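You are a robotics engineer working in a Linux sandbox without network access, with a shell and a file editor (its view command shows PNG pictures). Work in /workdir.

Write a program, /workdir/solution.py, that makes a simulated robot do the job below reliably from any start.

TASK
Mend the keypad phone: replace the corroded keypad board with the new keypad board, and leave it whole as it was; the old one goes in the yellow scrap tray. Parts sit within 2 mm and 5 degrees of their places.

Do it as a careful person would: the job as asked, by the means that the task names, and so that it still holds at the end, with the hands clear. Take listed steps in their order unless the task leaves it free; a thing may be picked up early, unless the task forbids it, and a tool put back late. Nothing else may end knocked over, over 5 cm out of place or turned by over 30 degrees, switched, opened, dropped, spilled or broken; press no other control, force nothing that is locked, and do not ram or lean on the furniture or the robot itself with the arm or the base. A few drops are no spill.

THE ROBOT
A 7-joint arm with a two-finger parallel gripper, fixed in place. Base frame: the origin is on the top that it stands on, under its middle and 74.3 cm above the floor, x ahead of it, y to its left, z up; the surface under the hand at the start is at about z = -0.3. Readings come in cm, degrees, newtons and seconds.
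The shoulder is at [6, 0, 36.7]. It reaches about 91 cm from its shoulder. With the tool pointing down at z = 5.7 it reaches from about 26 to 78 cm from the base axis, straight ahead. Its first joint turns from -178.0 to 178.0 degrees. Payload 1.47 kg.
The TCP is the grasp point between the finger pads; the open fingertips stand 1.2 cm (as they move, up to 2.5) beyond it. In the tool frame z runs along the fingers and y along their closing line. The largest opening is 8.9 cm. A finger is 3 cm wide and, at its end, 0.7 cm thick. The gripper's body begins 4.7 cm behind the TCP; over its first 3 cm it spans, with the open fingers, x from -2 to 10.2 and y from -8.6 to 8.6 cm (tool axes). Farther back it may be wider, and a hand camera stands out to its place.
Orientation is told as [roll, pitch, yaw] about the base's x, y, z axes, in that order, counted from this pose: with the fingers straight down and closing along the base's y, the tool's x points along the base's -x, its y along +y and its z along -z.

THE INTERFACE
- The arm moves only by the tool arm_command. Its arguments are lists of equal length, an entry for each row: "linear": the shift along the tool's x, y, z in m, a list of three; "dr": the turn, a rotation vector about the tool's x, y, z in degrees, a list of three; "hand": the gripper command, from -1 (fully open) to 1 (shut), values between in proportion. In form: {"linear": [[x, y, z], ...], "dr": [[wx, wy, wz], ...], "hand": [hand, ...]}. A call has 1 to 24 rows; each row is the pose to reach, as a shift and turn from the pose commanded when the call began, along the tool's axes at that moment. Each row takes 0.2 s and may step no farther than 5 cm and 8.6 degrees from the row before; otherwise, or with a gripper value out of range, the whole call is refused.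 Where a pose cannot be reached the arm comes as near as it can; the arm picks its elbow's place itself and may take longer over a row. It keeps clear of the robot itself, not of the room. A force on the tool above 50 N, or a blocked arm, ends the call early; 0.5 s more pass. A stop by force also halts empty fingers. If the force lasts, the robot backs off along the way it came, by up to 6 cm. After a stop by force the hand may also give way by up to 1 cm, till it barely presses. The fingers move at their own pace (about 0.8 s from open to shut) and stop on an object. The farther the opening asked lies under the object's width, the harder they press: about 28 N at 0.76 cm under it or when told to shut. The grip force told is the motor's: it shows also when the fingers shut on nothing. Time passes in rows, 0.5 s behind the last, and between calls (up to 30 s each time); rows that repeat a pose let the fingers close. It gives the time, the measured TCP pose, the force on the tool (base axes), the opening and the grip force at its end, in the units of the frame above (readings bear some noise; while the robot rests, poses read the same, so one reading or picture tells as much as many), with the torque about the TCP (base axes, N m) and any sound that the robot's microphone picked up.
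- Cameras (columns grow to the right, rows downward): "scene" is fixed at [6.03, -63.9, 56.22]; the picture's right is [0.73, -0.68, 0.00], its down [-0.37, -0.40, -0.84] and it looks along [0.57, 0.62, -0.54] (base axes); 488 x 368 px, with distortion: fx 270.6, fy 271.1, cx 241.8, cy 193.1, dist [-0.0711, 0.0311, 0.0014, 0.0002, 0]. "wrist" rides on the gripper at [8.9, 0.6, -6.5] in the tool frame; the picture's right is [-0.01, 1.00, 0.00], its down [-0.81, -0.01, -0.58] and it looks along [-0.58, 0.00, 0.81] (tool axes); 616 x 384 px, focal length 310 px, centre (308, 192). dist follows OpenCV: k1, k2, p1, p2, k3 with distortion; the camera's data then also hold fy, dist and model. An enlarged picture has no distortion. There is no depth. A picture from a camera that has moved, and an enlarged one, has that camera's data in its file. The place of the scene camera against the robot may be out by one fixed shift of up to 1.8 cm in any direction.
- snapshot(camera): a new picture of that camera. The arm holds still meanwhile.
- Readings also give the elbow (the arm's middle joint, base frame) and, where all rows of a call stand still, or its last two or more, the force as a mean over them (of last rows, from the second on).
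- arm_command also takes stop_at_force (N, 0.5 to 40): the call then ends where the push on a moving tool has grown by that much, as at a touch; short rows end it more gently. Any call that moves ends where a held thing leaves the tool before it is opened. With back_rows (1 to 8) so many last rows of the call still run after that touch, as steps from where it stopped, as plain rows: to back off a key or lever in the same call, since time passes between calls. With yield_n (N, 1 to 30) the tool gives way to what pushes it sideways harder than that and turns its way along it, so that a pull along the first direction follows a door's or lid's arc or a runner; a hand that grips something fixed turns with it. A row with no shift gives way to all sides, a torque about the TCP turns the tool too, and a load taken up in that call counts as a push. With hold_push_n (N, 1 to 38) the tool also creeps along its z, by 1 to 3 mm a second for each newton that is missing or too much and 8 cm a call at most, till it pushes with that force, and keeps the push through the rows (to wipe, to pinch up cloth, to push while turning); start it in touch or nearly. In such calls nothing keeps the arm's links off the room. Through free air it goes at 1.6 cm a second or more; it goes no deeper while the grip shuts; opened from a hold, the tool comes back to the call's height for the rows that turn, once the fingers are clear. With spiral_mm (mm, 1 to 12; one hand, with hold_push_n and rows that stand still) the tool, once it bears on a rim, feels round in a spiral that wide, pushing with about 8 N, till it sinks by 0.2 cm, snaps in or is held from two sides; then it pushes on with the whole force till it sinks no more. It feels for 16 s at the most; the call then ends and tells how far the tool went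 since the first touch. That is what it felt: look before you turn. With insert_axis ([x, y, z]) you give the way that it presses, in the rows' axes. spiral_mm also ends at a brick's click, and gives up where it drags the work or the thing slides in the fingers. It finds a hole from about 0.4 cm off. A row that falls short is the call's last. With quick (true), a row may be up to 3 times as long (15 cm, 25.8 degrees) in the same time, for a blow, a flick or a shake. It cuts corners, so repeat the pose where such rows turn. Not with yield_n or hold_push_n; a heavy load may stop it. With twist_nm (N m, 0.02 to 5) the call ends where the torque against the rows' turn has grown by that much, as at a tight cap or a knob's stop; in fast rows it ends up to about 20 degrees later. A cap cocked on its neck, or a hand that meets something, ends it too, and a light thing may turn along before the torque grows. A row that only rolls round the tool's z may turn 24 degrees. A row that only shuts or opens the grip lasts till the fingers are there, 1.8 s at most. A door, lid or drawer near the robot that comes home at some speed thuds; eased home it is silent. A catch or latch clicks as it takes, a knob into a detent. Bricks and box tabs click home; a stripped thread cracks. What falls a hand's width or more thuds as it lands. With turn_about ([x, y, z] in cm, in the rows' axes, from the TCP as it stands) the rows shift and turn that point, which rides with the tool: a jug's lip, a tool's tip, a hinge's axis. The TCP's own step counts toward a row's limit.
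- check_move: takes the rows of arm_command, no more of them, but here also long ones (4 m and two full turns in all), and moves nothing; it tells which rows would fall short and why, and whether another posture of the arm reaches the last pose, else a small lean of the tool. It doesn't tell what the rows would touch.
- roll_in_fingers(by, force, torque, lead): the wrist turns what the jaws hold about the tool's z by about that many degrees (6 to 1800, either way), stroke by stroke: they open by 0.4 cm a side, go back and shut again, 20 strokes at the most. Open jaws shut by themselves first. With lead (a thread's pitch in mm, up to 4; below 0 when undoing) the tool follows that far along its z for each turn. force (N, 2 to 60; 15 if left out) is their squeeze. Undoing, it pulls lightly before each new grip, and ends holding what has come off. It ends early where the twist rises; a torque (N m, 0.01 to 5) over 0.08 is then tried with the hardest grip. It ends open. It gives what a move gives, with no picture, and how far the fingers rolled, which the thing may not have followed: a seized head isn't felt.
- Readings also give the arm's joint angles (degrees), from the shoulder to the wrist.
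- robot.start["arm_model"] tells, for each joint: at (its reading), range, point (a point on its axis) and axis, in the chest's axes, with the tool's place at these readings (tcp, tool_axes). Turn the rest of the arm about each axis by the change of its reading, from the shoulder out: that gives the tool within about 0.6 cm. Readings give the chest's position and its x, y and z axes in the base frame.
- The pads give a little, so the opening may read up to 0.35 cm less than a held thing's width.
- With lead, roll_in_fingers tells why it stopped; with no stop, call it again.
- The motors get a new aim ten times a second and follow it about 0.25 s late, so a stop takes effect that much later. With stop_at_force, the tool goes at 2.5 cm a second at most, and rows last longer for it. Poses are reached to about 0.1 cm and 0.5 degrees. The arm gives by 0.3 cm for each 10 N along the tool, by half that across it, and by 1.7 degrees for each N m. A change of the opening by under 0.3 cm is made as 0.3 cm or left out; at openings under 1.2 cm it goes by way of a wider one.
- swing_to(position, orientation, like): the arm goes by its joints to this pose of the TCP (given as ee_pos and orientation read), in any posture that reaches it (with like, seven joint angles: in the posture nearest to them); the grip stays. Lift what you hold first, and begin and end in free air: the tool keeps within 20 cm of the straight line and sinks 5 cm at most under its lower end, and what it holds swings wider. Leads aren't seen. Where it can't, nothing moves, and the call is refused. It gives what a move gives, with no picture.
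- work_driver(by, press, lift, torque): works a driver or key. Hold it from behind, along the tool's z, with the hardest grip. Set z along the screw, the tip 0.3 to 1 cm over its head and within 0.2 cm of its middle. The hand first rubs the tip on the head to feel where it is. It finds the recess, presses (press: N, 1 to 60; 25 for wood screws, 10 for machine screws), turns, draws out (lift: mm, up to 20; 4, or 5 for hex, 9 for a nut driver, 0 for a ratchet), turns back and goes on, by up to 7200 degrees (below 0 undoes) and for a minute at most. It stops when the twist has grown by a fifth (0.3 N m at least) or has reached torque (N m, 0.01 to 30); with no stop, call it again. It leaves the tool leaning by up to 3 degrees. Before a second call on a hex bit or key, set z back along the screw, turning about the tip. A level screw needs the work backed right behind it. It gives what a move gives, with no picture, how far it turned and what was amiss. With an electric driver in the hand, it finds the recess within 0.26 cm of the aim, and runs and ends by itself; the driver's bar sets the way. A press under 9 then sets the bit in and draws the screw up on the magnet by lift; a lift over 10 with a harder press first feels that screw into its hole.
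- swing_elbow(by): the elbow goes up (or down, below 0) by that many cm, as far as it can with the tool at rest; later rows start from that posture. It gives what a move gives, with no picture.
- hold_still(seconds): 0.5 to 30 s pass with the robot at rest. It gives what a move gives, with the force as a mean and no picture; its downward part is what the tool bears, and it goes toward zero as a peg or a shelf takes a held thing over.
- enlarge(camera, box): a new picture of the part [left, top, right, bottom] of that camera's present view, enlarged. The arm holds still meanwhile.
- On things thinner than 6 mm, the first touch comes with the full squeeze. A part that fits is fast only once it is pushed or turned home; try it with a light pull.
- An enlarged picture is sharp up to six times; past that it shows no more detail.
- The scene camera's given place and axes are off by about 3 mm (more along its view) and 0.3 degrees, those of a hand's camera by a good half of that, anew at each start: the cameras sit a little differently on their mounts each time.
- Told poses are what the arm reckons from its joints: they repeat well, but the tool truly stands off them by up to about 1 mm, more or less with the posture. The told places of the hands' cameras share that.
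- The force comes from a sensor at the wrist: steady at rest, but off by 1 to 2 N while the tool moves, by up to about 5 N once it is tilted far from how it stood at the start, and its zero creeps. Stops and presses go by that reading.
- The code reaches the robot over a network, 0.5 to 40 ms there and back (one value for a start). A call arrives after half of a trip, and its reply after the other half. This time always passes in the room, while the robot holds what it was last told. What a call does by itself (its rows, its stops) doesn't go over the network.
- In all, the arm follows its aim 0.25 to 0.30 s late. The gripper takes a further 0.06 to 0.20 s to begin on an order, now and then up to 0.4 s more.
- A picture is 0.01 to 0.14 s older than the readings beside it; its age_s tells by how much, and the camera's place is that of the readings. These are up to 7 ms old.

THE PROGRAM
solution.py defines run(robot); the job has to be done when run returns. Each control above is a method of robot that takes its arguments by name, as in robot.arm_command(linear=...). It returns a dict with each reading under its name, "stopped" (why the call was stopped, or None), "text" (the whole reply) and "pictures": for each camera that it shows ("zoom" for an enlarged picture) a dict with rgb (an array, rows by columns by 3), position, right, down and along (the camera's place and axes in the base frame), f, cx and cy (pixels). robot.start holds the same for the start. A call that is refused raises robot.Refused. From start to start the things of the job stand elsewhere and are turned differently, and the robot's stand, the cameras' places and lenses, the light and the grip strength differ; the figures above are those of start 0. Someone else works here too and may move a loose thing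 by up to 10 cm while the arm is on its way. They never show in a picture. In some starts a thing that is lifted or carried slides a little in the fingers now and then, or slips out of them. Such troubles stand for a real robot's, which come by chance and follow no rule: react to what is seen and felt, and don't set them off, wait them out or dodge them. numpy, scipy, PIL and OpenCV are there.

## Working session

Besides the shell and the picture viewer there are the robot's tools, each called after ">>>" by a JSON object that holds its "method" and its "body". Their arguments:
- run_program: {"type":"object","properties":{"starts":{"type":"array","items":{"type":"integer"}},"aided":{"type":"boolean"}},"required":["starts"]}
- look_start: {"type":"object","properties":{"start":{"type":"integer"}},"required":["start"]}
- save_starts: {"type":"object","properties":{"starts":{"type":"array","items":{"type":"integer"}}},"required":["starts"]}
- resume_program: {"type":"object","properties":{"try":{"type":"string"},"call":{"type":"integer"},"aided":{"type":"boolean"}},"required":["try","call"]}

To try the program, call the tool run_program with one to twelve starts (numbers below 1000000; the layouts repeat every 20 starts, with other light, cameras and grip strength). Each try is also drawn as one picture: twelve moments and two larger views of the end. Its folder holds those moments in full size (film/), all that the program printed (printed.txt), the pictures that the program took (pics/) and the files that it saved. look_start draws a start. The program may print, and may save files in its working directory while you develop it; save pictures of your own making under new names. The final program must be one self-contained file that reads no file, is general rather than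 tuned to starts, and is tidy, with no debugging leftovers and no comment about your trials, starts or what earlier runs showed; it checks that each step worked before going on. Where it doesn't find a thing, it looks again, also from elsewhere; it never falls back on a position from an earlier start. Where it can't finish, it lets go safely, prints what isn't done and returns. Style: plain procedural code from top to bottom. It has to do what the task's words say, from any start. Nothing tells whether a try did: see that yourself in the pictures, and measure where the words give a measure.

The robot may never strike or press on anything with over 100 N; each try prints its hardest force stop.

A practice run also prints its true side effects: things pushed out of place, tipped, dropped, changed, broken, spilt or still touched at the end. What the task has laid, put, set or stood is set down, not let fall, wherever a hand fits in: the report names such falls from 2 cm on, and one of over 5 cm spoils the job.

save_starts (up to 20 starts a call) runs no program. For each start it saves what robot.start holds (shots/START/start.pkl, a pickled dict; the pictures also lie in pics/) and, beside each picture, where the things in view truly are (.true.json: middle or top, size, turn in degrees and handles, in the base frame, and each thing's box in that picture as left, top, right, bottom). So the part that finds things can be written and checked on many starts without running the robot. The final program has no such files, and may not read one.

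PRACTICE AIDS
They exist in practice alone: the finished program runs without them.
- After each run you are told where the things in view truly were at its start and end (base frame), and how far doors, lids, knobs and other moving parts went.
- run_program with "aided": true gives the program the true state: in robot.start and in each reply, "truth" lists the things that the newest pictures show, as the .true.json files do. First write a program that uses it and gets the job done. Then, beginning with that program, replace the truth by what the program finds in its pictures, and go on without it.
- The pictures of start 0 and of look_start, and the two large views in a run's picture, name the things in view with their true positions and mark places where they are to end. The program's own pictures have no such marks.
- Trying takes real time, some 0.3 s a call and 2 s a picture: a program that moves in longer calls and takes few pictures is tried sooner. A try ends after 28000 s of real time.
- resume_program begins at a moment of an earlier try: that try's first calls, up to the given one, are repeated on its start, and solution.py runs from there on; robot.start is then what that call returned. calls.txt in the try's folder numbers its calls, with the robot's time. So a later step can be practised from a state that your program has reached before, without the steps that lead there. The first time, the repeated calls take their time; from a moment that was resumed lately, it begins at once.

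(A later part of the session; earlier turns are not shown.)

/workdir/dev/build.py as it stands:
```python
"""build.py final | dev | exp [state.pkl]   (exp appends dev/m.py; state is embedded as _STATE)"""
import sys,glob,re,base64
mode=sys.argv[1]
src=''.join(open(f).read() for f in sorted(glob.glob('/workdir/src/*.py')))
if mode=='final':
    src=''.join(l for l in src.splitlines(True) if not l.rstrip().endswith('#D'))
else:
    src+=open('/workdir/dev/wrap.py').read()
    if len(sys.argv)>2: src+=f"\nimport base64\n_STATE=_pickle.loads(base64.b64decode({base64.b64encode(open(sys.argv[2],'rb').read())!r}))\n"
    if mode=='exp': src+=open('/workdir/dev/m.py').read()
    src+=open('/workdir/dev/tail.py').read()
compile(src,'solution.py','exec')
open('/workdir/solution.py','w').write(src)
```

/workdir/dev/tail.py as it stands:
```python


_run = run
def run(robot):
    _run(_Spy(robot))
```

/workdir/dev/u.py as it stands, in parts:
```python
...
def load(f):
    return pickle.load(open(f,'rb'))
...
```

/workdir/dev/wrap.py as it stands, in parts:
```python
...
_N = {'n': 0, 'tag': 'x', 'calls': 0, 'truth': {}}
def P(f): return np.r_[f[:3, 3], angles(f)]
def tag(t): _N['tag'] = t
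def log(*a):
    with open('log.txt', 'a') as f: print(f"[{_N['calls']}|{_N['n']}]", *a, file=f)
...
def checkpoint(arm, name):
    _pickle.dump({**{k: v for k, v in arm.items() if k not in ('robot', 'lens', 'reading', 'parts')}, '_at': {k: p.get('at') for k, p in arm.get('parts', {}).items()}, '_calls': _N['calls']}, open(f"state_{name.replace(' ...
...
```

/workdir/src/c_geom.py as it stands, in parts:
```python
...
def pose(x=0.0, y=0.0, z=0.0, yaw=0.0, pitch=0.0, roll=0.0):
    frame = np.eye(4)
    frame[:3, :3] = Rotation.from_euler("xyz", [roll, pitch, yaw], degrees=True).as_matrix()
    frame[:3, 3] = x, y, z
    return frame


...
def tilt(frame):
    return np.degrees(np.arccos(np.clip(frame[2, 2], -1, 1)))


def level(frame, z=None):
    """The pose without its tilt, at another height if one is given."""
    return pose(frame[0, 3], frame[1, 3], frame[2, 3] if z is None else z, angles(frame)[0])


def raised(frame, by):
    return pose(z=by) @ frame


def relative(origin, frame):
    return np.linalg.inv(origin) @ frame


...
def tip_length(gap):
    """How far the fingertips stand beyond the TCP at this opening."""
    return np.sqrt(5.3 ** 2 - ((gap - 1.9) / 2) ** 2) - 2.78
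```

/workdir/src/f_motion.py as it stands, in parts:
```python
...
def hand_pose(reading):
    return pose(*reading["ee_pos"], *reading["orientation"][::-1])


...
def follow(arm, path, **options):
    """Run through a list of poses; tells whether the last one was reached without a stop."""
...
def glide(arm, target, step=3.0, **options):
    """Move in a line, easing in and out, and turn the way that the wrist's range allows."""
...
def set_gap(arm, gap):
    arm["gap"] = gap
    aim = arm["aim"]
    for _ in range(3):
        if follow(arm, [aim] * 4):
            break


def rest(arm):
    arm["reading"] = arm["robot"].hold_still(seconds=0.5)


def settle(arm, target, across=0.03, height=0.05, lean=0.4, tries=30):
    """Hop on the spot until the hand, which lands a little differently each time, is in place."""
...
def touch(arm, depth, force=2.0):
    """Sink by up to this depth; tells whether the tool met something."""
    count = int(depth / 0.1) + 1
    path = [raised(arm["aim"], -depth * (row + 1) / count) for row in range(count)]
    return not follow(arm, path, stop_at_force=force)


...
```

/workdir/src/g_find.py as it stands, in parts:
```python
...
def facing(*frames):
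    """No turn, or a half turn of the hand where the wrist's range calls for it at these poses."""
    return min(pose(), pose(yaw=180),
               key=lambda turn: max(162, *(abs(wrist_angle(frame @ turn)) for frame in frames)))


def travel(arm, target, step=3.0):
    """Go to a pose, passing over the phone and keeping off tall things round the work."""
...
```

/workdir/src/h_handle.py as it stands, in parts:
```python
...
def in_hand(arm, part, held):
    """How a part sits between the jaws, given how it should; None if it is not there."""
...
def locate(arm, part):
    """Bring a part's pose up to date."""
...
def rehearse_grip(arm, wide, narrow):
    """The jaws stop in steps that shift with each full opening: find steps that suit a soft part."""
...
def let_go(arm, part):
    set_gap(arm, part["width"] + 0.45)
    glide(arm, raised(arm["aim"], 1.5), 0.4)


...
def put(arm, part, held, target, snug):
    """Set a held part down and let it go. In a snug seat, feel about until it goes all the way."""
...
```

```bash
cd /workdir; bash dev/L 028_start7 EXP | cut -d' ' -f3- | cut -c1-70 | paste - - ; for r in 032_start16 032_start4; do echo == $r; bash dev/L $r EXP | cut -d' ' -f3- | cut -c1-80| paste - -; done; python - <<'E'
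import json
t=json.load(open('/workdir/shots/0/pics/000_wrist.true.json'))
for x in t['things']: print(x)
E
```

```text
0 .042 -.046 -.001 1.7 3.93 .9 .0 [-.01 .216] .79 [2.2, 2.3] [2.1, 2.6	0 .042 -.123 .109 2.4 3.53 2.9 .0 [-.013 .443] .77 [2.2, 3.0] [2.1, 2.
0 .042 -.111 -.021 2.5 3.96 .5 .4 [-.02 -.155] .76 [2.5, 2.8] [2.1, 2.	0 .042 -.07 -.031 2.2 3.96 .1 .1 [-.022 -.135] .78 [2.6, 3.0] [2.1, 2.
0 .012 -.065 -.021 2.7 3.96 .4 .0 [-.002 -.14] .77 [2.2, 2.3] [2.1, 2.	0 .012 -.144 .029 .8 3.93 .1 .4 [-.068 .227] .73 [2.1, 3.0] [2.0, 3.3]
0 .042 -.129 -.021 3.6 3.96 .5 .2 [.011 .981] .77 [2.2, 2.4] [2.1, 2.6	0 .042 -.102 -.001 4.2 3.96 1.2 .2 [.001 .856] .78 [2.2, 2.4] [2.1, 2.
0 .142 -.073 -.031 3.8 3.93 .0 .0 [.013 1.353] .77 [2.2, 2.4] [2.1, 2.	0 .042 -.141 -.041 3.5 3.96 .4 .0 [-.056 -.001] .8 [2.2, 2.4] [2.1, 2.
0 .012 -.146 -.021 3.4 3.96 .2 .0 [-.051 .281] .79 [2.2, 2.3] [2.1, 2.	0 .142 -.086 .019 3.2 3.89 .6 .0 [-.033 .334] .76 [2.2, 2.3] [2.1, 2.6
0 .012 -.097 .049 4.9 3.96 .5 .0 [-.048 .548] .7 [2.2, 2.3] [2.1, 2.6]	0 .012 -.083 -.031 2.3 3.96 .1 .0 [.064 .648] .73 [2.2, 2.3] [2.1, 2.6
0 .082 -.129 .019 3.5 3.89 .9 .0 [.039 .543] .72 [2.2, 2.3] [2.1, 2.6]	0 .082 -.099 -.001 3.0 3.93 1.3 .4 [-.047 .323] .7 [2.5, 2.8] [2.1, 2.
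0 -.018 -.062 -.031 1.7 3.99 .1 .0 [-.005 -.014] .71 [2.2, 2.3] [2.1, 	0 .082 -.137 -.111 1.1 3.93 .6 .4 [-.028 -.084] .73 [3.1, 3.7] [2.1, 2
0 .042 -.15 -.031 3.6 3.96 1.1 .0 [.009 -.34] .73 [2.2, 2.3] [2.1, 2.6	0 .042 -.055 -.021 2.1 3.96 .9 .0 [.021 -.117] .74 [2.2, 2.4] [2.1, 2.
0 .042 -.159 -.031 3.2 3.96 .3 .8 [.01 -.187] .69 [2.6, 3.0] [2.1, 2.6	0 .142 -.06 .049 3.4 3.89 .8 .0 [.001 -.206] .72 [2.2, 2.4] [2.1, 2.6]
0 .012 -.083 -.001 1.5 3.96 .7 .0 [-.089 -1.08] .71 [2.2, 2.3] [2.1, 2	0 .142 -.142 .049 5.2 3.89 .2 .0 [-.082 -.9] .71 [2.2, 2.3] [2.1, 2.6]
30 .142 -.109 -.117 .5 3.99 .2 1.5 [-.047 -1.235] .84 [2.1, 2.9] [2.0,	30 -.018 -.079 -.027 .6 3.99 .2 .1 [-.035 -.104] .87 [2.2, 2.4] [2.1, 
30 .142 -.054 -.027 .1 3.93 25.3 .4 [-.087 -.194] .82 [2.5, 3.1] [2.1,	30 .042 -.068 -.047 .8 4.03 2.5 2.2 [-.022 -1.729] .84 [2.4, 2.8] [2.1
30 .042 -.152 -.147 .6 4.16 17.4 17.7 [-.037 -.076] .83 [2.7, 2.8] [2.	30 .042 -.115 -.127 .6 4.12 18.0 18.3 [-.004 -.582] .82 [2.7, 2.8] [2.
30 .042 -.139 -.127 .2 4.16 17.5 16.9 [-.027 -.887] .83 [2.7, 2.8] [2.	30 .042 -.129 -.107 .9 4.16 16.5 16.7 [-.048 -.935] .85 [2.6, 2.8] [2.
30 .042 -.084 -.047 .2 4.09 15.0 .2 [-.019 .173] .84 [2.2, 2.4] [2.1, 	30 .142 -.082 -.027 3.3 3.89 .1 1.1 [-.053 -.554] .85 [2.7, 3.4] [2.1,
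30 .082 -.084 -.047 1.4 3.96 .4 .5 [-.095 -1.395] .84 [2.9, 3.6] [2.1,	30 .012 -.095 -.107 .6 4.09 15.9 .1 [-.057 -1.527] .83 [2.2, 2.4] [2.1
30 .142 -.131 -.087 .2 4.03 16.4 16.6 [-.086 -.027] .83 [2.6, 2.9] [2.	30 .042 -.129 -.137 .4 3.99 .3 .1 [-.053 -1.247] .85 [2.2, 2.4] [2.1, 
30 .082 -.145 -.147 .1 4.16 17.5 17.1 [-.037 -.013] .78 [2.6, 2.7] [2.	30 .042 -.08 -.067 .6 4.03 .0 .0 [-.074 -.426] .81 [2.2, 2.4] [2.1, 2.
30 .042 -.059 -.067 .0 4.65 1.5 .1 [-.08 -.835] .87 [2.2, 4.6] [2.1, 2	30 .042 -.106 -.127 .0 4.16 17.4 17.2 [-.208 7.386] .81 [2.6, 2.8] [2.
30 .042 -.136 -.097 .8 3.93 .0 .0 [-.341 10.82] .81 [2.2, 2.6] [2.1, 2	30 .042 -.122 -.097 1.0 3.96 .7 .1 [-.319 9.502] .83 [2.2, 2.7] [2.0, 
30 .142 -.067 -.057 .4 3.83 .3 .2 [-.314 10.092] .82 [2.5, 4.0] [2.1, 	30 .142 -.088 .013 2.4 3.89 1.0 .0 [-.36 7.468] .85 [2.5, 3.4] [2.1, 2
30 .042 -.1 -.027 2.2 3.96 .6 .1 [-.457 8.088] .9 [2.5, 3.2] [2.1, 2.6	30 .082 -.134 -.097 1.8 3.93 .7 .1 [-.448 7.67] .91 [2.2, 2.8] [2.1, 3
50 .042 -.066 -.086 .9 3.89 .1 .0 [-.342 7.926] .9 [2.2, 2.6] [2.1, 2.	50 .082 -.097 .014 2.7 3.43 .1 .1 [-.206 7.2] .91 [2.2, 2.6] [2.1, 2.6
50 .082 -.112 .114 5.8 3.53 2.7 .0 [-.374 9.187] .88 [2.2, 2.6] [2.1, 	50 .142 -.145 -.116 1.6 4.16 17.0 16.9 [.347 6.182] .63 [2.6, 2.9] [2.
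50 .012 -.113 -.086 -.2 4.36 16.7 16.9 [.072 12.791] .57 [2.9, 3.2] [2	50 .142 -.113 .014 1.5 3.83 .1 .0 [.044 12.807] .54 [2.2, 2.7] [2.1, 2
50 .142 -.077 -.046 2.1 3.96 .1 .5 [.017 -.078] .29 [2.4, 2.9] [2.0, 3	50 .012 -.113 -.096 .2 4.16 16.4 17.0 [-.012 -2.934] .68 [2.6, 2.7] [2
50 .012 -.041 -.066 .5 4.03 15.1 .7 [-.03 -2.94] .67 [2.6, 3.2] [2.1, 	50 .042 -.083 -.106 .1 4.12 16.2 16.1 [-.061 -3.079] .65 [2.6, 2.7] [2
50 .042 -.1 -.086 .2 4.16 16.6 16.4 [-.021 -2.801] .66 [2.6, 2.7] [2.5	50 .042 -.043 -.046 -.2 4.09 4.2 .0 [-.031 -2.827] .67 [2.5, 3.0] [2.1
50 .042 -.107 -.096 .1 4.09 15.7 15.1 [-.019 -3.383] .67 [2.6, 2.7] [2	50 .082 -.158 -.136 .1 4.19 16.9 17.1 [.132 -5.843] .66 [2.6, 2.8] [2.
50 .082 -.129 -.136 .0 4.22 18.0 17.8 [.185 -5.1] .63 [2.9, 3.2] [2.5,	50 .012 -.063 -.096 .0 4.22 17.8 17.9 [.114 -4.949] .66 [2.8, 3.0] [2.
50 .042 -.069 -.046 1.8 3.93 .2 .7 [.123 -5.534] .67 [2.6, 3.3] [2.1, 	50 .042 -.115 -.126 .6 4.19 17.1 16.8 [.15 -5.312] .66 [2.6, 2.8] [2.3
50 .012 -.133 -.116 .5 4.16 16.0 16.7 [.029 -4.797] .64 [2.6, 2.7] [2.	50 .012 -.065 -.016 1.9 3.93 .9 .3 [.014 -4.846] .65 [2.7, 3.2] [2.1, 
50 .042 -.072 .024 3.8 3.4 .7 1.7 [.045 -5.393] .65 [2.2, 2.7] [2.1, 2	50 .042 -.066 -.036 .0 4.09 8.5 .2 [.066 -4.967] .64 [2.2, 2.7] [2.1, 
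50 .042 -.044 -.016 1.0 3.93 .8 .1 [.075 -6.519] .64 [2.7, 3.2] [2.1, 	50 .042 -.096 -.106 .6 4.19 17.7 16.8 [.111 -6.448] .64 [2.6, 2.8] [2.
== 032_start16
scale .9654959132570785	.0 1 1 .3 .149 .119 .149 .057 4.7 .7 .4 -.27 -8.28 .1 1.6 -.0 
.0 1 1 .3 .209 .179 .209 .087 6.7 1.0 .0 -.09 -.89 -.0 .1 -.0 	.35 1 1 .15 .019 -.011 -.011 .187 7.0 1.1 .4 -.09 -.97 -.0 .1 -.0 
.0 0 1 .15 .149 .119 .119 .087 5.5 .2 .1 -.12 -.85 -.0 .1 -.0 	.35 1 1 .5 .019 -.011 .119 -.203 10.2 1.1 .1 -.13 -.48 -.1 .8 -.1 
.35 1 1 .3 .149 .149 .149 .057 6.9 .3 .5 -.09 -1.13 -.0 .1 -.0 	.35 0 1 .15 .179 -.391 -.391 .007 4.9 27.4 27.5 -.09 -1.18 -.0 .1 -.0 
.35 1 0 .15 .089 -.011 .089 .097 10.1 1.8 .1 -.1 -1.27 -.0 .1 -.0 	.0 1 1 .3 .089 .089 .089 -.253 -.1 .2 .0 -.11 -.77 -.0 .2 -.0 
.0 0 0 .3 -.011 -.041 -.011 -.083 3.4 .7 .0 .03 -.1 -.0 .1 -.0 	.35 0 1 .5 .119 -.461 -.461 -.033 11.1 27.7 27.7 -.0 -.18 -.0 .1 -.0 
.35 1 1 .5 .119 -.011 .119 .167 14.8 2.7 .1 .01 -.18 -.0 .1 -.0 	.35 1 0 .15 .019 -.041 .019 .197 8.5 2.0 .0 .03 -.05 -.0 .1 -.0 
.0 0 0 .5 .149 .119 .149 -.023 10.5 1.8 .0 -.03 -.18 -.0 .1 -.0 	.0 1 0 .5 .089 .019 .089 -.053 6.7 1.3 .0 -.04 .02 -.0 .1 -.0 
.0 1 1 .3 .089 .019 .089 -.043 5.2 1.2 .0 -.05 -.03 -.0 .1 -.0 	.35 0 0 .3 .089 -.391 -.391 .007 6.3 22.1 22.0 -.06 -.01 -.0 .1 -.0 
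.35 1 0 .5 .089 -.041 .089 .207 15.0 3.1 .0 -.04 -.02 -.0 .1 -.0 	.35 1 0 .5 .089 .089 .089 .207 13.4 27.2 .0 -.01 .01 -.0 .1 -.0 
.0 1 1 .15 .209 .179 .209 .067 3.7 1.4 .1 -.08 -.1 -.0 .1 -.0 	.35 0 0 .15 .019 -.391 -.391 -.003 3.4 22.5 22.2 -.09 -.15 -.0 .1 -.0 
.0 0 1 .15 .149 .179 .179 .067 4.5 .2 .1 -.11 -.87 -.0 .1 -.0 	.0 1 0 .5 .149 .089 .149 -.193 7.7 1.7 .3 -.15 .11 -.1 .9 -.1 
.0 0 1 .15 .149 .149 .179 .077 4.5 .3 .0 .08 .28 -.0 .1 -.0 	.35 1 1 .15 .089 -.011 -.011 .187 11.4 1.9 1.6 .05 .22 -.0 .1 -.0 
.35 1 0 .15 .149 .119 .179 .167 13.4 2.4 .2 -.05 -.54 -.0 .2 -.0 	.35 0 0 .5 .179 -.461 -.461 -.033 8.2 27.7 27.2 -.11 -.83 -.0 .1 -.0 
.35 0 1 .15 .179 -.391 -.391 -.003 2.6 27.3 27.7 -.11 -.77 -.0 .1 -.0 	.0 1 1 .3 .179 .149 .179 .087 7.2 1.3 .1 -.1 -.7 -.0 .1 -.0 
.35 0 1 .15 .149 -.461 -.461 -.013 3.2 27.7 27.6 -.11 -.76 -.0 .1 -.0 	.0 0 1 .3 .019 -.011 .019 -.073 5.3 1.0 .1 -.01 .15 -.0 .1 -.0 
.0 1 1 .15 .019 -.011 .019 -.043 3.1 .5 .1 -.02 .01 -.0 .1 -.0 	.0 1 0 .5 .089 .019 .089 -.043 7.0 1.2 .1 -.05 -.07 -.0 .1 -.0 
.0 0 0 .3 .019 -.011 .019 -.073 5.1 1.2 .1 .01 .0 -.0 .1 -.0 	.35 1 0 .5 .019 -.011 .089 -.003 9.4 1.7 .1 -.12 -1.03 -.0 .1 -.0 
.0 1 0 .5 .179 .149 .179 .067 8.9 1.3 .0 -.31 -7.7 -.0 .7 -.0 	.35 1 0 .5 .149 .119 .149 -.143 10.4 1.2 .1 -.18 -3.98 -.1 1.1 -.2 
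.35 1 1 .15 .149 .179 .209 .117 6.8 .1 .1 -.09 -1.12 -.0 .1 -.0 	.0 1 0 .3 .019 -.011 .019 .007 5.3 .5 .1 -.06 -1.76 -.0 .2 -.0 
.35 1 0 .15 .179 .119 .179 .237 8.7 1.6 .1 -.07 -1.71 -.0 .2 -.0 	
== 032_start4
scale .9507687056814575	.35 0 1 .3 .013 -.387 -.387 -.003 7.2 16.9 16.5 .06 -.4 -.0 .1 -.0 
.0 1 1 .15 .093 .063 .093 -.043 3.4 1.4 .0 -.04 -.24 -.0 .1 -.0 	.35 1 1 .5 .093 .063 .163 .147 16.0 3.5 .1 -.05 -.29 -.0 .1 -.0 
.35 1 0 .5 .063 .013 -.137 .137 16.0 17.2 6.6 -.07 -.24 -.0 .1 -.0 	.0 0 1 .3 .063 .013 .063 -.043 4.7 1.4 .1 -.02 -.48 -.0 .1 -.0 
.35 1 1 .15 .213 .133 .213 .067 13.7 1.5 .1 .01 -.66 -.0 .2 -.0 	.35 0 1 .5 .093 -.467 -.467 -.073 13.7 21.5 21.6 -.04 -.4 -.0 .1 -.0 
.35 0 1 .5 .013 -.437 -.387 -.013 13.2 16.1 16.1 -.07 -.4 -.0 .1 -.0 	.0 1 0 .15 .013 -.037 .013 -.023 4.7 .7 .0 .01 -.05 -.0 .1 -.0 
.35 1 1 .15 .163 .093 .163 .197 8.9 1.9 .1 .03 -.17 -.0 .1 -.0 	.0 1 1 .15 .213 .163 .213 .057 4.4 1.3 .1 .0 -.08 -.0 .1 -.0 
.35 1 1 .3 .013 .013 .063 .167 11.1 1.4 .1 .01 -.08 -.0 .1 -.0 	.35 1 0 .5 .063 .363 .063 .207 16.4 15.6 .0 -.01 -.05 -.0 .1 -.0 
.35 1 1 .15 .093 .063 .093 .187 9.4 1.8 .3 -.01 -.16 -.0 .1 -.0 	.35 1 1 .15 .213 .133 .213 .187 12.3 1.5 .1 -.01 -.15 -.0 .1 -.0 
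.35 0 0 .15 .163 -.437 -.437 -.023 3.3 21.9 22.1 .01 -.07 -.0 .1 -.0 	.0 1 0 .3 .133 .093 .133 .027 6.8 1.0 .0 -.03 -.17 -.0 .1 -.0 
.35 1 0 .15 .063 -.037 .063 .187 9.9 1.9 .0 -.03 -.14 -.0 .1 -.0 	.35 0 1 .3 .093 -.437 -.437 -.033 7.6 16.6 16.8 -.03 -.08 -.0 .1 -.0 
.0 1 0 .5 .133 .063 .133 -.023 11.7 2.5 .1 .01 -.1 -.0 .1 -.0 	.0 0 0 .5 .133 .063 .133 -.023 12.1 1.8 .1 -.01 -.22 -.0 .1 -.0 
.35 1 0 .3 .133 .093 .163 .057 10.2 .4 .1 -.09 -1.05 -.0 .1 -.0 	.35 0 0 .5 .213 -.437 -.437 -.033 12.1 21.8 22.0 -.08 -.98 -.0 .1 -.0 
.35 1 1 .3 .163 .133 .163 .187 11.9 1.3 .1 -.11 -1.05 -.0 .1 -.0 	.0 0 1 .15 .133 .093 .093 .027 4.5 .4 .0 .04 1.01 -.0 .1 -.0 
.0 1 1 .15 .133 .093 .133 .047 4.1 .9 .1 -.02 .11 -.0 .1 -.0 	.35 1 1 .5 .013 -.117 .013 -.083 9.3 2.5 .1 -.07 -.46 -.0 .1 -.0 
.35 0 1 .15 .163 -.387 -.387 .007 5.9 17.0 16.2 -.1 -.49 -.0 .1 -.0 	.0 0 1 .3 .013 .013 .013 -.253 1.2 .1 .2 .01 -.25 -.0 .1 -.0 
.35 1 1 .15 .133 .093 .133 .197 9.0 .9 .1 .01 -.28 -.0 .1 -.0 	.0 1 1 .5 .063 -.037 .063 -.083 9.4 2.0 .2 -.15 -4.52 -.1 .8 -.1 
.35 1 1 .5 .163 .343 .363 .177 17.9 11.1 10.3 .01 -.24 -.0 .1 -.0 	.35 0 1 .5 .013 -.387 -.387 -.013 13.7 16.4 16.9 .01 -.16 -.0 .1 -.0 
.0 1 1 .15 .213 .163 .213 .067 5.3 .9 .1 -.03 .12 -.0 .1 -.0 	.0 1 0 .5 .213 .133 .213 .047 11.2 1.7 .0 -.02 -.23 -.0 .1 -.0 
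.0 1 1 .5 .133 .063 .133 .007 10.8 2.0 .1 -.09 -.69 -.0 .1 -.0 	.35 0 1 .3 .133 -.387 -.387 .007 8.2 16.9 16.7 -.07 -.75 -.0 .1 -.0 
.0 1 0 .5 .163 .133 .163 .027 11.3 1.7 .0 -.1 -.74 -.0 .1 -.0 	.0 1 1 .15 .013 .013 .013 -.003 5.2 .6 .1 -.01 -.58 -.0 .1 -.0 
.0 1 1 .5 .163 .093 .163 .007 11.7 2.1 .0 -.05 -.06 -.0 .1 -.0 	
{'name': 'new keypad board', 'centre': [64.6, 26.2, 1.1], 'size': [10.4, 4.0, 0.5], 'yaw': -6.0, 'tilt': 0, 'foot_top_z': [0.9, 1.4], 'box': [253, 269, 275, 304]}
{'name': 'rubber keymat', 'centre': [48.1, 23.6, 2.5], 'size': [4.6, 3.8, 0.5], 'yaw': -6.0, 'tilt': 0, 'foot_top_z': [2.3, 2.8], 'box': [226, 221, 248, 241]}
{'name': 'red front shell', 'centre': [45.3, 23.8, 2.2], 'size': [11.2, 4.7, 0.9], 'yaw': -6.0, 'tilt': 0, 'foot_top_z': [1.8, 2.7], 'box': [218, 184, 253, 244]}
{'name': 'yellow scrap tray', 'top': [52.1, 10.1, 0.1], 'size': [12.8, 7.3], 'yaw': 15.0}
{'name': 'spare parts mat', 'centre': [26.5, 26.6, 0.2], 'size': [14.2, 21.9, 1.2], 'yaw': -6.0, 'tilt': 0, 'foot_top_z': [-0.3, 0.8], 'box': [141, 19, 333, 147]}
{'name': 'keypad phone leaflet', 'centre': [47.9, 49.7, 13.8], 'size': [44.7, 20.5, 28.2], 'yaw': -6.0, 'tilt': 0, 'foot_top_z': [-0.3, 27.9], 'box': [320, 74, 616, 384]}
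```

```bash
cd /workdir; cat > dev/m.py <<'E'

_transfer = transfer
def transfer(arm, name, target, tolerance):
    if name == 'dome sheet':
        checkpoint(arm, 'exp'); experiment(arm); raise RuntimeError('over')
    _transfer(arm, name, target, tolerance)

def experiment(arm):
    rng = np.random.default_rng(int(arm['scale']*1e6))
    part = arm['parts']['dome sheet']; tag('exp')
    seat = part['seat']; turn = facing(seat); W = part['width']
    def state():
        T = _N['truth']; D = T['white dome sheet']; Bo = T['corroded keypad board']
        return (np.r_[D['foot_top_z'], Bo['foot_top_z'][0] + .12] - seat[2,3]).round(1), D['tilt'], Bo['tilt']
    locate(arm, part)
    for k in range(14):
        if tilt(part['at']) < 2.5:
            sq = rng.choice([.06, .09, .12]); depth = rng.uniform(.12, .18); pitch = rng.choice([8, 14, 28]); x = rng.choice([-1.6, -0.8]); mode = rng.choice(list('AABBC'))
            hand = level(part['at'], seat[2, 3]) @ pose(x, 0, .1 - depth) @ turn @ pose(pitch=-pitch) @ pose(1.5, 0, tip_length(W))
            wide, narrow = W + .6, W - sq
            travel(arm, raised(hand, 1.5))
            set_gap(arm, 1.0); touch(arm, 1.8); rest(arm)
            felt = arm["reading"]["ee_pos"][2] - (tip_length(1.0) - tip_length(W)) * np.cos(np.radians(pitch))
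            dtop = felt - depth - hand[2, 3]
            glide(arm, raised(hand, 1.5), 0.4)
            hand = raised(hand, dtop)
            rehearse_grip(arm, wide, narrow); free = arm['reading']['finger_gap']
            set_gap(arm, wide); settle(arm, raised(hand, 1.0), 0.05, 0.1)
            if touch(arm, 0.9, 4.0): log('EXP BLOCKED'); glide(arm, raised(hand, 1.5), .4); continue
            settle(arm, hand, .025, .02, .25); miss = P(relative(level(hand), level(hand_pose(arm['reading']))))
            back = pose(*(-0.4 * seat[:3, 0]))
            path = [raised(hand, .3), raised(hand, .6), raised(hand, .6), back @ raised(hand, .6), back @ raised(hand, .45)]
            arm['gap'] = narrow; g = None
            if mode == 'A': path = [hand] + path
            else:
                follow(arm, [hand]); g = (round(W - arm['reading']['finger_gap'], 3), arm['reading']['grasp_force'])
                if mode == 'C': arm['robot'].hold_still(seconds=3)
            t0 = arm['reading']['t']
            ok = follow(arm, path); r = arm['reading']
            let_go(arm, part)
            before = part['at']; part['at'] = pose(*(-0.2 * seat[:3, 0])) @ before
            locate(arm, part)
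            log('EXP1', mode, pitch, x, round(W - free, 3), round(depth - miss[2], 3), round(dtop, 2), round(miss[1], 3), '|', g, ok, round(W - r['finger_gap'], 3), r['grasp_force'], round(r['t'] - t0, 1), '|', *state(), P(relative(seat, part['at'])).round(2))
        else:
            hand = level(part['at'], seat[2, 3]) @ pose(0, 0, .05 + tip_length(W)) @ turn
            wide, narrow = W + .6, W - .08
            travel(arm, raised(hand, 1.5)); rehearse_grip(arm, wide, narrow); set_gap(arm, wide); settle(arm, raised(hand, 1.0), 0.05, 0.1)
            if touch(arm, 0.9, 4.0): log('EXP BLOCKED'); glide(arm, raised(hand, 1.5), .4); locate(arm, part); continue
            settle(arm, hand, .03, .03, .3); set_gap(arm, narrow)
            held = relative(hand_pose(arm['reading']), part['at'])
            glide(arm, raised(hand, 1.1), .2); held2 = in_hand(arm, part, held)
            log('EXP2', None if held2 is None else P(relative(held, held2)).round(2), *state())
            if held2 is None: touch(arm, 1.0, 1.5); let_go(arm, part)
            else: put(arm, part, held2, seat, True)
            locate(arm, part); log('EXP3', *state(), P(relative(seat, part['at'])).round(2))
E
python dev/build.py exp; bash dev/L 035_start8 | sed -n '/TRANSFER earpiece 0/,$p' | cut -c1-160; bash dev/L 035_start16 | sed -n '/TRANSFER earpiece 0/,/TRANSFER old/p' | cut -c1-160
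```

```text
[414|73] TRANSFER earpiece 0 [.188 -.018 .009 .73 . -.]
[423|76] measure old board 3 [.019 -.011 .013 .117] .7 free [-.006 -.013 .072 .173 .263 1.321] .69 bow .0
[423|76] LOCATE old board [.019 -.011 .013 .117 -. -.] .7
[423|76] TRUE new keypad board [64.9, 32.1, 1.1] [10.6, 4.1, .5] 8.0 0 [.9, 1.4]
[423|76] TRUE corroded keypad board [45.0, 26.4, 2.3] [10.6, 4.1, .5] 3.0 0 [2.1, 2.5]
[446|76] miss [-.016 .012 .023 .081 . .] [9.2, 36.1, 22.1, 125.1, -32.4, 24.3, -125.6]
[447|76] grip .017 .023 [45.01, 26.4, 4.32] [.0, .0, 2.9] F [.1, .1, .8] gap 4.08 grip 18.6 []
[450|77] measure old board 1 [-.029 .018 -. .075] .73 free [-.022 .019 -.006 .058 -.143 .026] .74 bow .0
[450|77] up [45.03, 26.43, 5.41] [.0, .0, 2.9] F [.7, -.2, .2] gap 4.08 grip 18.5 []
[450|77] TRUE new keypad board [64.9, 32.1, 1.1] [10.6, 4.1, .5] 8.0 0 [.9, 1.4]
[450|77] TRUE corroded keypad board [45.0, 26.4, 3.4] [10.6, 4.1, .5] 3.0 0 [3.2, 3.7]
[452|77] STOPPED [53.02, 19.6, 6.37] [.1, -.1, -67.3] F [.0, .6, .5] gap 3.84 grip .1 ['stopped in row 17: the held thing left the tool; t']
[456|78] measure old board 1 [-.461 -.317 . 4.07] .15 free [-.469 -.31 .027 4.035 .269 -1.094] .17 bow .0
[456|78] LOST
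[456|78] TRUE new keypad board [64.9, 32.1, 1.1] [10.6, 4.1, .5] 8.0 0 [.9, 1.4]
[456|78] TRUE corroded keypad board [52.1, 20.9, 1.5] [10.6, 4.1, .5] -49.0 18 [-.4, 3.3]
[464|78] hover [-.022 -.031 .645 -.016 -. -.] [17.1, 49.8, -7.6, 96.8, 10.3, 34.1, -14.7]
[465|78] down [63.74, 10.42, 2.46] [.0, .0, -161.6] F [.5, .1, .8] gap 3.84 grip .0 ['stopped in row 6: the force on the tool changed by']
[466|78] at [-.028 -.05 .215 -.016 -. -.]
[477|81] measure old board 3 [.598 .66 -.042 .378] .15 free [.593 .653 .018 .362 -.247 -1.62] .15 bow .0
[477|81] LOCATE old board [.598 .66 -.042 .378 -. -.] .15
[477|81] TRUE new keypad board [64.9, 32.1, 1.1] [10.6, 4.1, .5] 8.0 0 [.9, 1.4]
[477|81] TRUE corroded keypad board [52.1, 20.9, 1.5] [10.6, 4.1, .5] -49.0 18 [-.4, 3.3]
[796|147] TRANSFER earpiece 0 [-.045 .011 -.002 .244 . .]
[805|150] measure old board 3 [-.005 -.024 .002 -.008] .69 free [-.002 -.02 -.003 .001 -.162 -.444] .71 bow .0
[805|150] LOCATE old board [-.005 -.024 .002 -.008 -. -.] .69
[805|150] TRUE new keypad board [72.5, -22.7, .8] [10.0, 3.9, .5] -40.0 0 [.6, 1.0]
[805|150] TRUE charging board [26.7, 18.5, .7] [2.1, 2.6, .3] -44.0 0 [.5, .9]
[805|150] TRUE corroded keypad board [58.2, -12.3, 2.0] [10.0, 3.9, .5] -43.0 0 [1.7, 2.2]
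[813|150] miss [.024 -.016 -.012 -.025 . .1] [-37.1, 44.8, 23.7, 109.6, -31.9, 32.1, -128.5]
[814|150] grip .016 .078 [58.23, -12.35, 4.06] [.3, .0, -43.5] F [1.5, -.8, 2.3] gap 3.84 grip 17.8 []
[817|151] measure old board 1 [-.034 .019 -. .037] .81 free [-.031 .019 -.005 .043 -.048 .102] .81 bow .0
[817|151] up [58.2, -12.36, 5.07] [.2, .0, -43.5] F [1.1, -.8, .0] gap 3.84 grip 18.1 []
[817|151] TRUE new keypad board [72.5, -22.7, .8] [10.0, 3.9, .5] -40.0 0 [.6, 1.0]
[817|151] TRUE charging board [26.7, 18.5, .7] [2.1, 2.6, .3] -44.0 0 [.5, .9]
[817|151] TRUE corroded keypad board [58.1, -12.3, 3.0] [10.0, 3.9, .5] -43.0 0 [2.8, 3.2]
[820|151] STOPPED [61.16, -33.54, 6.1] [-.1, .1, 138.0] F [1.4, -.5, .3] gap 3.46 grip .0 ['stopped in row 17: the held thing left the tool; t']
[824|152] measure old board 1 [-.415 .116 . -1.712] .44 free [-.503 .161 .178 -1.853 .607 -.454] .54 bow .0
[824|152] LOST
[824|152] TRUE new keypad board [72.5, -22.7, .8] [10.0, 3.9, .5] -40.0 0 [.6, 1.0]
[824|152] TRUE charging board [26.7, 18.5, .7] [2.1, 2.6, .3] -44.0 0 [.5, .9]
[824|152] TRUE corroded keypad board [61.3, -33.5, .0] [10.0, 3.9, .5] 136.0 0 [-.2, .3]
[825|152] hover [-.049 .031 .625 -.2 .1 -.1] [-24.3, 60.0, -9.6, 77.2, 12.2, 43.7, 4.0]
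[826|152] down [61.26, -33.65, 2.51] [-.1, .1, 138.0] F [1.5, -.5, .5] gap 3.58 grip .1 ['stopped in row 5: the force on the tool changed by']
[827|152] at [-.002 -.021 .365 -.2 .1 -.1]
[838|155] measure old board 3 [-.004 -.156 .007 -1.833] .8 free [-.003 -.158 .001 -1.853 -.097 .372] .81 bow .0
[838|155] LOCATE old board [-.004 -.156 .007 -1.833 -. .] .8
[838|155] TRUE new keypad board [72.5, -22.7, .8] [10.0, 3.9, .5] -40.0 0 [.6, 1.0]
[838|155] TRUE charging board [26.7, 18.5, .7] [2.1, 2.6, .3] -44.0 0 [.5, .9]
[838|155] TRUE corroded keypad board [61.3, -33.5, .0] [10.0, 3.9, .5] 136.0 0 [-.2, .3]
[838|155] TRANSFER old board 0 [-.004 -.156 .004 -1.833 -. .]
```

>>> {"method": "run_program", "body": {"starts": [0,3,4,7,9,12,15,16], "aided": true}}

```text
start 0: the program ran to its end; ended at 931 s after 674 calls; force stops 0; side effects: none; picture: runs/036_start0/film.png
truly, at the start (base frame, cm): new keypad board middle [64.6, 26.2, 1.1], turned -6.0 degrees; rubber keymat middle [48.1, 23.6, 2.5], turned -6.0 degrees; red front shell middle [45.3, 23.8, 2.2], turned -6.0 degrees; yellow scrap tray top [52.1, 10.1, 0.1], turned 15.0 degrees; spare parts mat middle [26.5, 26.6, 0.2], turned -6.0 degrees; keypad phone leaflet middle [47.9, 49.7, 13.8], turned -6.0 degrees
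truly, at the end (base frame, cm): new keypad board middle [64.6, 26.2, 1.1], turned -6.0 degrees; small display middle [43.4, 24.0, 2.4], turned -5.0 degrees; white dome sheet middle [48.2, 23.6, 2.2], turned -5.0 degrees; rubber keymat middle [22.7, 26.5, 1.1], turned -5.0 degrees; red front shell middle [27.2, 33.8, 1.3], turned -5.0 degrees; corroded keypad board middle [45.4, 23.8, 2.3], turned -5.0 degrees; yellow scrap tray top [52.1, 10.1, 0.1], turned 15.0 degrees; yellow scrap tray middle [52.1, 10.1, 0.8], turned 15.0 degrees; circuit board mat middle [65.0, 29.5, 0.3], turned -6.0 degrees; keypad phone leaflet middle [47.9, 49.7, 13.8], turned -6.0 degrees; spare parts mat middle [26.5, 26.6, 0.2], turned -6.0 degrees
Not done: over.

start 3: the program ran to its end; ended at 948 s after 707 calls; force stops 0; side effects: none; picture: runs/036_start3/film.png
truly, at the start (base frame, cm): new keypad board middle [35.0, 3.2, 1.0], turned -128.0 degrees; rubber keymat middle [44.7, 19.8, 2.4], turned -129.0 degrees; red front shell middle [46.4, 21.9, 2.0], turned -129.0 degrees; yellow scrap tray top [26.1, 23.4, -0.1], turned -117.0 degrees; yellow scrap tray middle [26.1, 23.4, 0.6], turned -117.0 degrees; spare parts mat middle [59.1, 36.1, 0.1], turned -129.0 degrees; vibration motor middle [61.1, 55.7, 1.0], turned -129.0 degrees
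truly, at the end (base frame, cm): new keypad board middle [35.0, 3.2, 1.0], turned -128.0 degrees; small display middle [52.1, 19.5, 0.8], turned -174.0 degrees; white dome sheet middle [47.5, 18.9, 1.6], turned -171.0 degrees; rubber keymat middle [60.9, 39.0, 0.9], turned -129.0 degrees; red front shell middle [65.1, 31.1, 1.1], turned -129.0 degrees; corroded keypad board middle [50.2, 19.3, 1.2], turned -174.0 degrees; yellow scrap tray top [26.1, 23.4, -0.1], turned -117.0 degrees; circuit board mat middle [38.0, 0.9, 0.2], turned -128.0 degrees; yellow scrap tray middle [26.1, 23.4, 0.6], turned -117.0 degrees; keypad phone leaflet middle [67.7, 4.7, 13.1], turned -129.0 degrees; spare parts mat middle [59.1, 36.1, 0.1], turned -129.0 degrees
Not done: the dome sheet was not found.

start 4: the program ran to its end; ended at 313 s after 237 calls; force stops 0; side effects: none; picture: runs/036_start4/film.png
truly, at the start (base frame, cm): new keypad board middle [68.7, 28.7, 0.9], turned -1.0 degrees; rubber keymat middle [48.3, 24.7, 2.4], turned -1.0 degrees; red front shell middle [45.6, 24.7, 2.1], turned -1.0 degrees; yellow scrap tray top [60.2, 16.4, 0.0], turned 10.0 degrees; yellow scrap tray middle [60.2, 16.4, 0.6], turned 10.0 degrees
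truly, at the end (base frame, cm): new keypad board middle [68.7, 28.7, 0.9], turned -1.0 degrees; oblong earpiece middle [41.2, 24.8, 2.2], turned -1.0 degrees; small display middle [43.7, 24.8, 2.2], turned -1.0 degrees; rubber keymat middle [48.2, 24.7, 2.3], turned -1.0 degrees; red front shell middle [26.8, 34.0, 1.2], turned -1.0 degrees; corroded keypad board middle [45.6, 24.7, 2.1], turned -1.0 degrees; yellow scrap tray top [60.2, 16.4, 0.0], turned 10.0 degrees; spare parts mat middle [26.7, 26.1, 0.2], turned -1.0 degrees; small camera module middle [7.1, 20.2, 1.1], turned -1.0 degrees; small parts mat middle [7.2, 26.4, 0.2], turned -1.0 degrees; keypad phone leaflet middle [48.0, 52.2, 12.0], turned -1.0 degrees; yellow scrap tray middle [60.2, 16.4, 0.6], turned 10.0 degrees
Not done: the keymat was not found.

start 7: the program ran to its end; ended at 1248 s after 905 calls; force stops 0; side effects: none; picture: runs/036_start7/film.png
truly, at the start (base frame, cm): new keypad board middle [39.9, -6.3, 1.0], turned -127.0 degrees; rubber keymat middle [49.1, 9.8, 2.6], turned -132.0 degrees; red front shell middle [51.0, 11.9, 2.3], turned -132.0 degrees; yellow scrap tray top [34.5, 15.0, 0.0], turned 180.0 degrees; yellow scrap tray middle [34.5, 15.0, 0.8], turned 180.0 degrees; circuit board mat middle [42.9, -8.5, 0.2], turned -127.0 degrees; spare parts mat middle [64.4, 25.5, 0.2], turned -132.0 degrees; keypad phone leaflet middle [72.0, -6.0, 13.6], turned -131.0 degrees
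truly, at the end (base frame, cm): new keypad board middle [39.9, -6.3, 1.0], turned -127.0 degrees; small display middle [53.0, 13.9, 2.7], turned -125.0 degrees; white dome sheet middle [50.4, 10.1, 2.6], turned -123.0 degrees; rubber keymat middle [66.3, 28.3, 1.1], turned -132.0 degrees; red front shell middle [70.0, 20.3, 1.3], turned -131.0 degrees; corroded keypad board middle [51.8, 12.2, 2.5], turned -125.0 degrees; yellow scrap tray top [34.5, 15.0, 0.0], turned 180.0 degrees; yellow scrap tray middle [34.5, 15.0, 0.8], turned 180.0 degrees; circuit board mat middle [42.9, -8.5, 0.2], turned -127.0 degrees; keypad phone leaflet middle [72.0, -6.0, 13.6], turned -131.0 degrees; spare parts mat middle [64.4, 25.5, 0.2], turned -132.0 degrees
Not done: over.

start 9: the program ran to its end; ended at 1025 s after 759 calls; force stops 0; side effects: none; picture: runs/036_start9/film.png
truly, at the start (base frame, cm): new keypad board middle [32.2, -7.2, 1.4], turned -137.0 degrees; rubber keymat middle [41.2, 6.9, 2.9], turned -137.0 degrees; red front shell middle [43.2, 8.8, 2.6], turned -137.0 degrees; yellow scrap tray top [24.6, 10.4, 0.4], turned -156.0 degrees; yellow scrap tray middle [24.6, 10.4, 1.1], turned -156.0 degrees; spare parts mat middle [57.7, 21.2, 0.6], turned -137.0 degrees; circuit board mat middle [34.6, -9.7, 0.5], turned -137.0 degrees; keypad phone leaflet middle [59.8, -12.7, 13.9], turned -135.0 degrees; camera bezel middle [67.6, 31.2, 1.3], turned -137.0 degrees
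truly, at the end (base frame, cm): new keypad board middle [32.2, -7.2, 1.4], turned -137.0 degrees; small display middle [45.6, 11.5, 3.0], turned -146.0 degrees; white dome sheet middle [40.9, 6.9, 2.6], turned -136.0 degrees; rubber keymat middle [60.1, 24.1, 1.4], turned -137.0 degrees; red front shell middle [62.9, 15.7, 1.6], turned -137.0 degrees; corroded keypad board middle [44.0, 10.3, 2.9], turned -146.0 degrees; yellow scrap tray top [24.6, 10.4, 0.4], turned -156.0 degrees; circuit board mat middle [34.6, -9.7, 0.5], turned -137.0 degrees; yellow scrap tray middle [24.6, 10.4, 1.1], turned -156.0 degrees; keypad phone leaflet middle [59.8, -12.7, 13.9], turned -135.0 degrees; spare parts mat middle [57.7, 21.2, 0.6], turned -137.0 degrees
Not done: over.

start 12: the program ran to its end; ended at 1437 s after 986 calls; force stops 0; side effects: none; picture: runs/036_start12/film.png
truly, at the start (base frame, cm): new keypad board middle [42.3, -1.8, 1.4], turned -137.0 degrees; rubber keymat middle [52.3, 10.8, 2.6], turned -136.0 degrees; red front shell middle [54.1, 12.6, 2.3], turned -136.0 degrees; yellow scrap tray top [28.5, 9.0, 0.2], turned -140.0 degrees; yellow scrap tray middle [28.5, 9.0, 0.9], turned -140.0 degrees; spare parts mat middle [68.4, 25.2, 0.5], turned -136.0 degrees
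truly, at the end (base frame, cm): new keypad board middle [42.3, -1.8, 1.4], turned -137.0 degrees; small display middle [55.7, 13.8, 2.6], turned -137.0 degrees; white dome sheet middle [52.1, 10.7, 2.5], turned -136.0 degrees; rubber keymat middle [70.8, 28.2, 1.3], turned -136.0 degrees; red front shell middle [73.2, 20.1, 1.5], turned -136.0 degrees; corroded keypad board middle [54.3, 12.6, 2.5], turned -137.0 degrees; yellow scrap tray top [28.5, 9.0, 0.2], turned -140.0 degrees; circuit board mat middle [44.7, -4.4, 0.5], turned -137.0 degrees; keypad phone leaflet middle [69.9, -7.9, 12.2], turned -137.0 degrees; yellow scrap tray middle [28.5, 9.0, 0.9], turned -140.0 degrees; spare parts mat middle [68.4, 25.2, 0.5], turned -136.0 degrees
Not done: over.

start 15: the program ran to its end; ended at 889 s after 667 calls; force stops 0; side effects: none; picture: runs/036_start15/film.png
truly, at the start (base frame, cm): new keypad board middle [71.1, 22.1, 0.6], turned -3.0 degrees; rubber keymat middle [52.7, 21.5, 2.1], turned -7.0 degrees; red front shell middle [50.0, 21.8, 1.7], turned -7.0 degrees; yellow scrap tray top [69.0, 4.3, -0.4], turned -27.0 degrees
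truly, at the end (base frame, cm): new keypad board middle [71.1, 22.1, 0.6], turned -3.0 degrees; small display middle [47.2, 21.6, 2.2], turned -7.0 degrees; white dome sheet middle [52.5, 21.4, 1.8], turned -7.0 degrees; rubber keymat middle [27.5, 25.1, 0.6], turned -7.0 degrees; red front shell middle [32.1, 32.8, 0.8], turned -7.0 degrees; corroded keypad board middle [49.2, 21.8, 2.0], turned -6.0 degrees; yellow scrap tray top [69.0, 4.3, -0.4], turned -27.0 degrees; circuit board mat middle [71.2, 25.8, -0.2], turned -3.0 degrees; yellow scrap tray middle [69.0, 4.3, 0.3], turned -27.0 degrees; keypad phone leaflet middle [52.9, 48.4, 12.4], turned -8.0 degrees; spare parts mat middle [31.3, 25.0, -0.2], turned -7.0 degrees; camera bezel middle [17.5, 26.2, 0.5], turned -7.0 degrees
Not done: over.

start 16: the program ran to its end; ended at 1243 s after 872 calls; force stops 0; side effects: none; picture: runs/036_start16/film.png
truly, at the start (base frame, cm): new keypad board middle [72.5, -22.7, 0.8], turned -40.0 degrees; rubber keymat middle [60.1, -14.1, 2.2], turned -44.0 degrees; red front shell middle [58.2, -12.3, 1.9], turned -44.0 degrees; yellow scrap tray top [61.2, -33.5, -0.2], turned -42.0 degrees
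truly, at the end (base frame, cm): new keypad board middle [72.5, -22.7, 0.8], turned -40.0 degrees; small display middle [50.6, -18.7, -0.4], turned -8.0 degrees; white dome sheet middle [55.5, -18.9, 0.1], turned -62.0 degrees; rubber keymat middle [42.4, 3.6, 0.9], turned -43.0 degrees; red front shell middle [49.9, 6.6, 1.1], turned -43.0 degrees; corroded keypad board middle [53.4, -15.6, -0.2], turned -43.0 degrees; yellow scrap tray top [61.2, -33.5, -0.2], turned -42.0 degrees; circuit board mat middle [74.8, -20.0, 0.0], turned -40.0 degrees; yellow scrap tray middle [61.2, -33.5, 0.5], turned -42.0 degrees; keypad phone leaflet middle [79.5, 4.6, 13.3], turned -45.0 degrees; spare parts mat middle [45.1, 1.5, 0.0], turned -44.0 degrees; camera bezel middle [34.8, 10.8, 0.6], turned -44.0 degrees; copper heat plate middle [39.2, 15.0, 0.6], turned -44.0 degrees
Not done: the dome sheet was not found.
```

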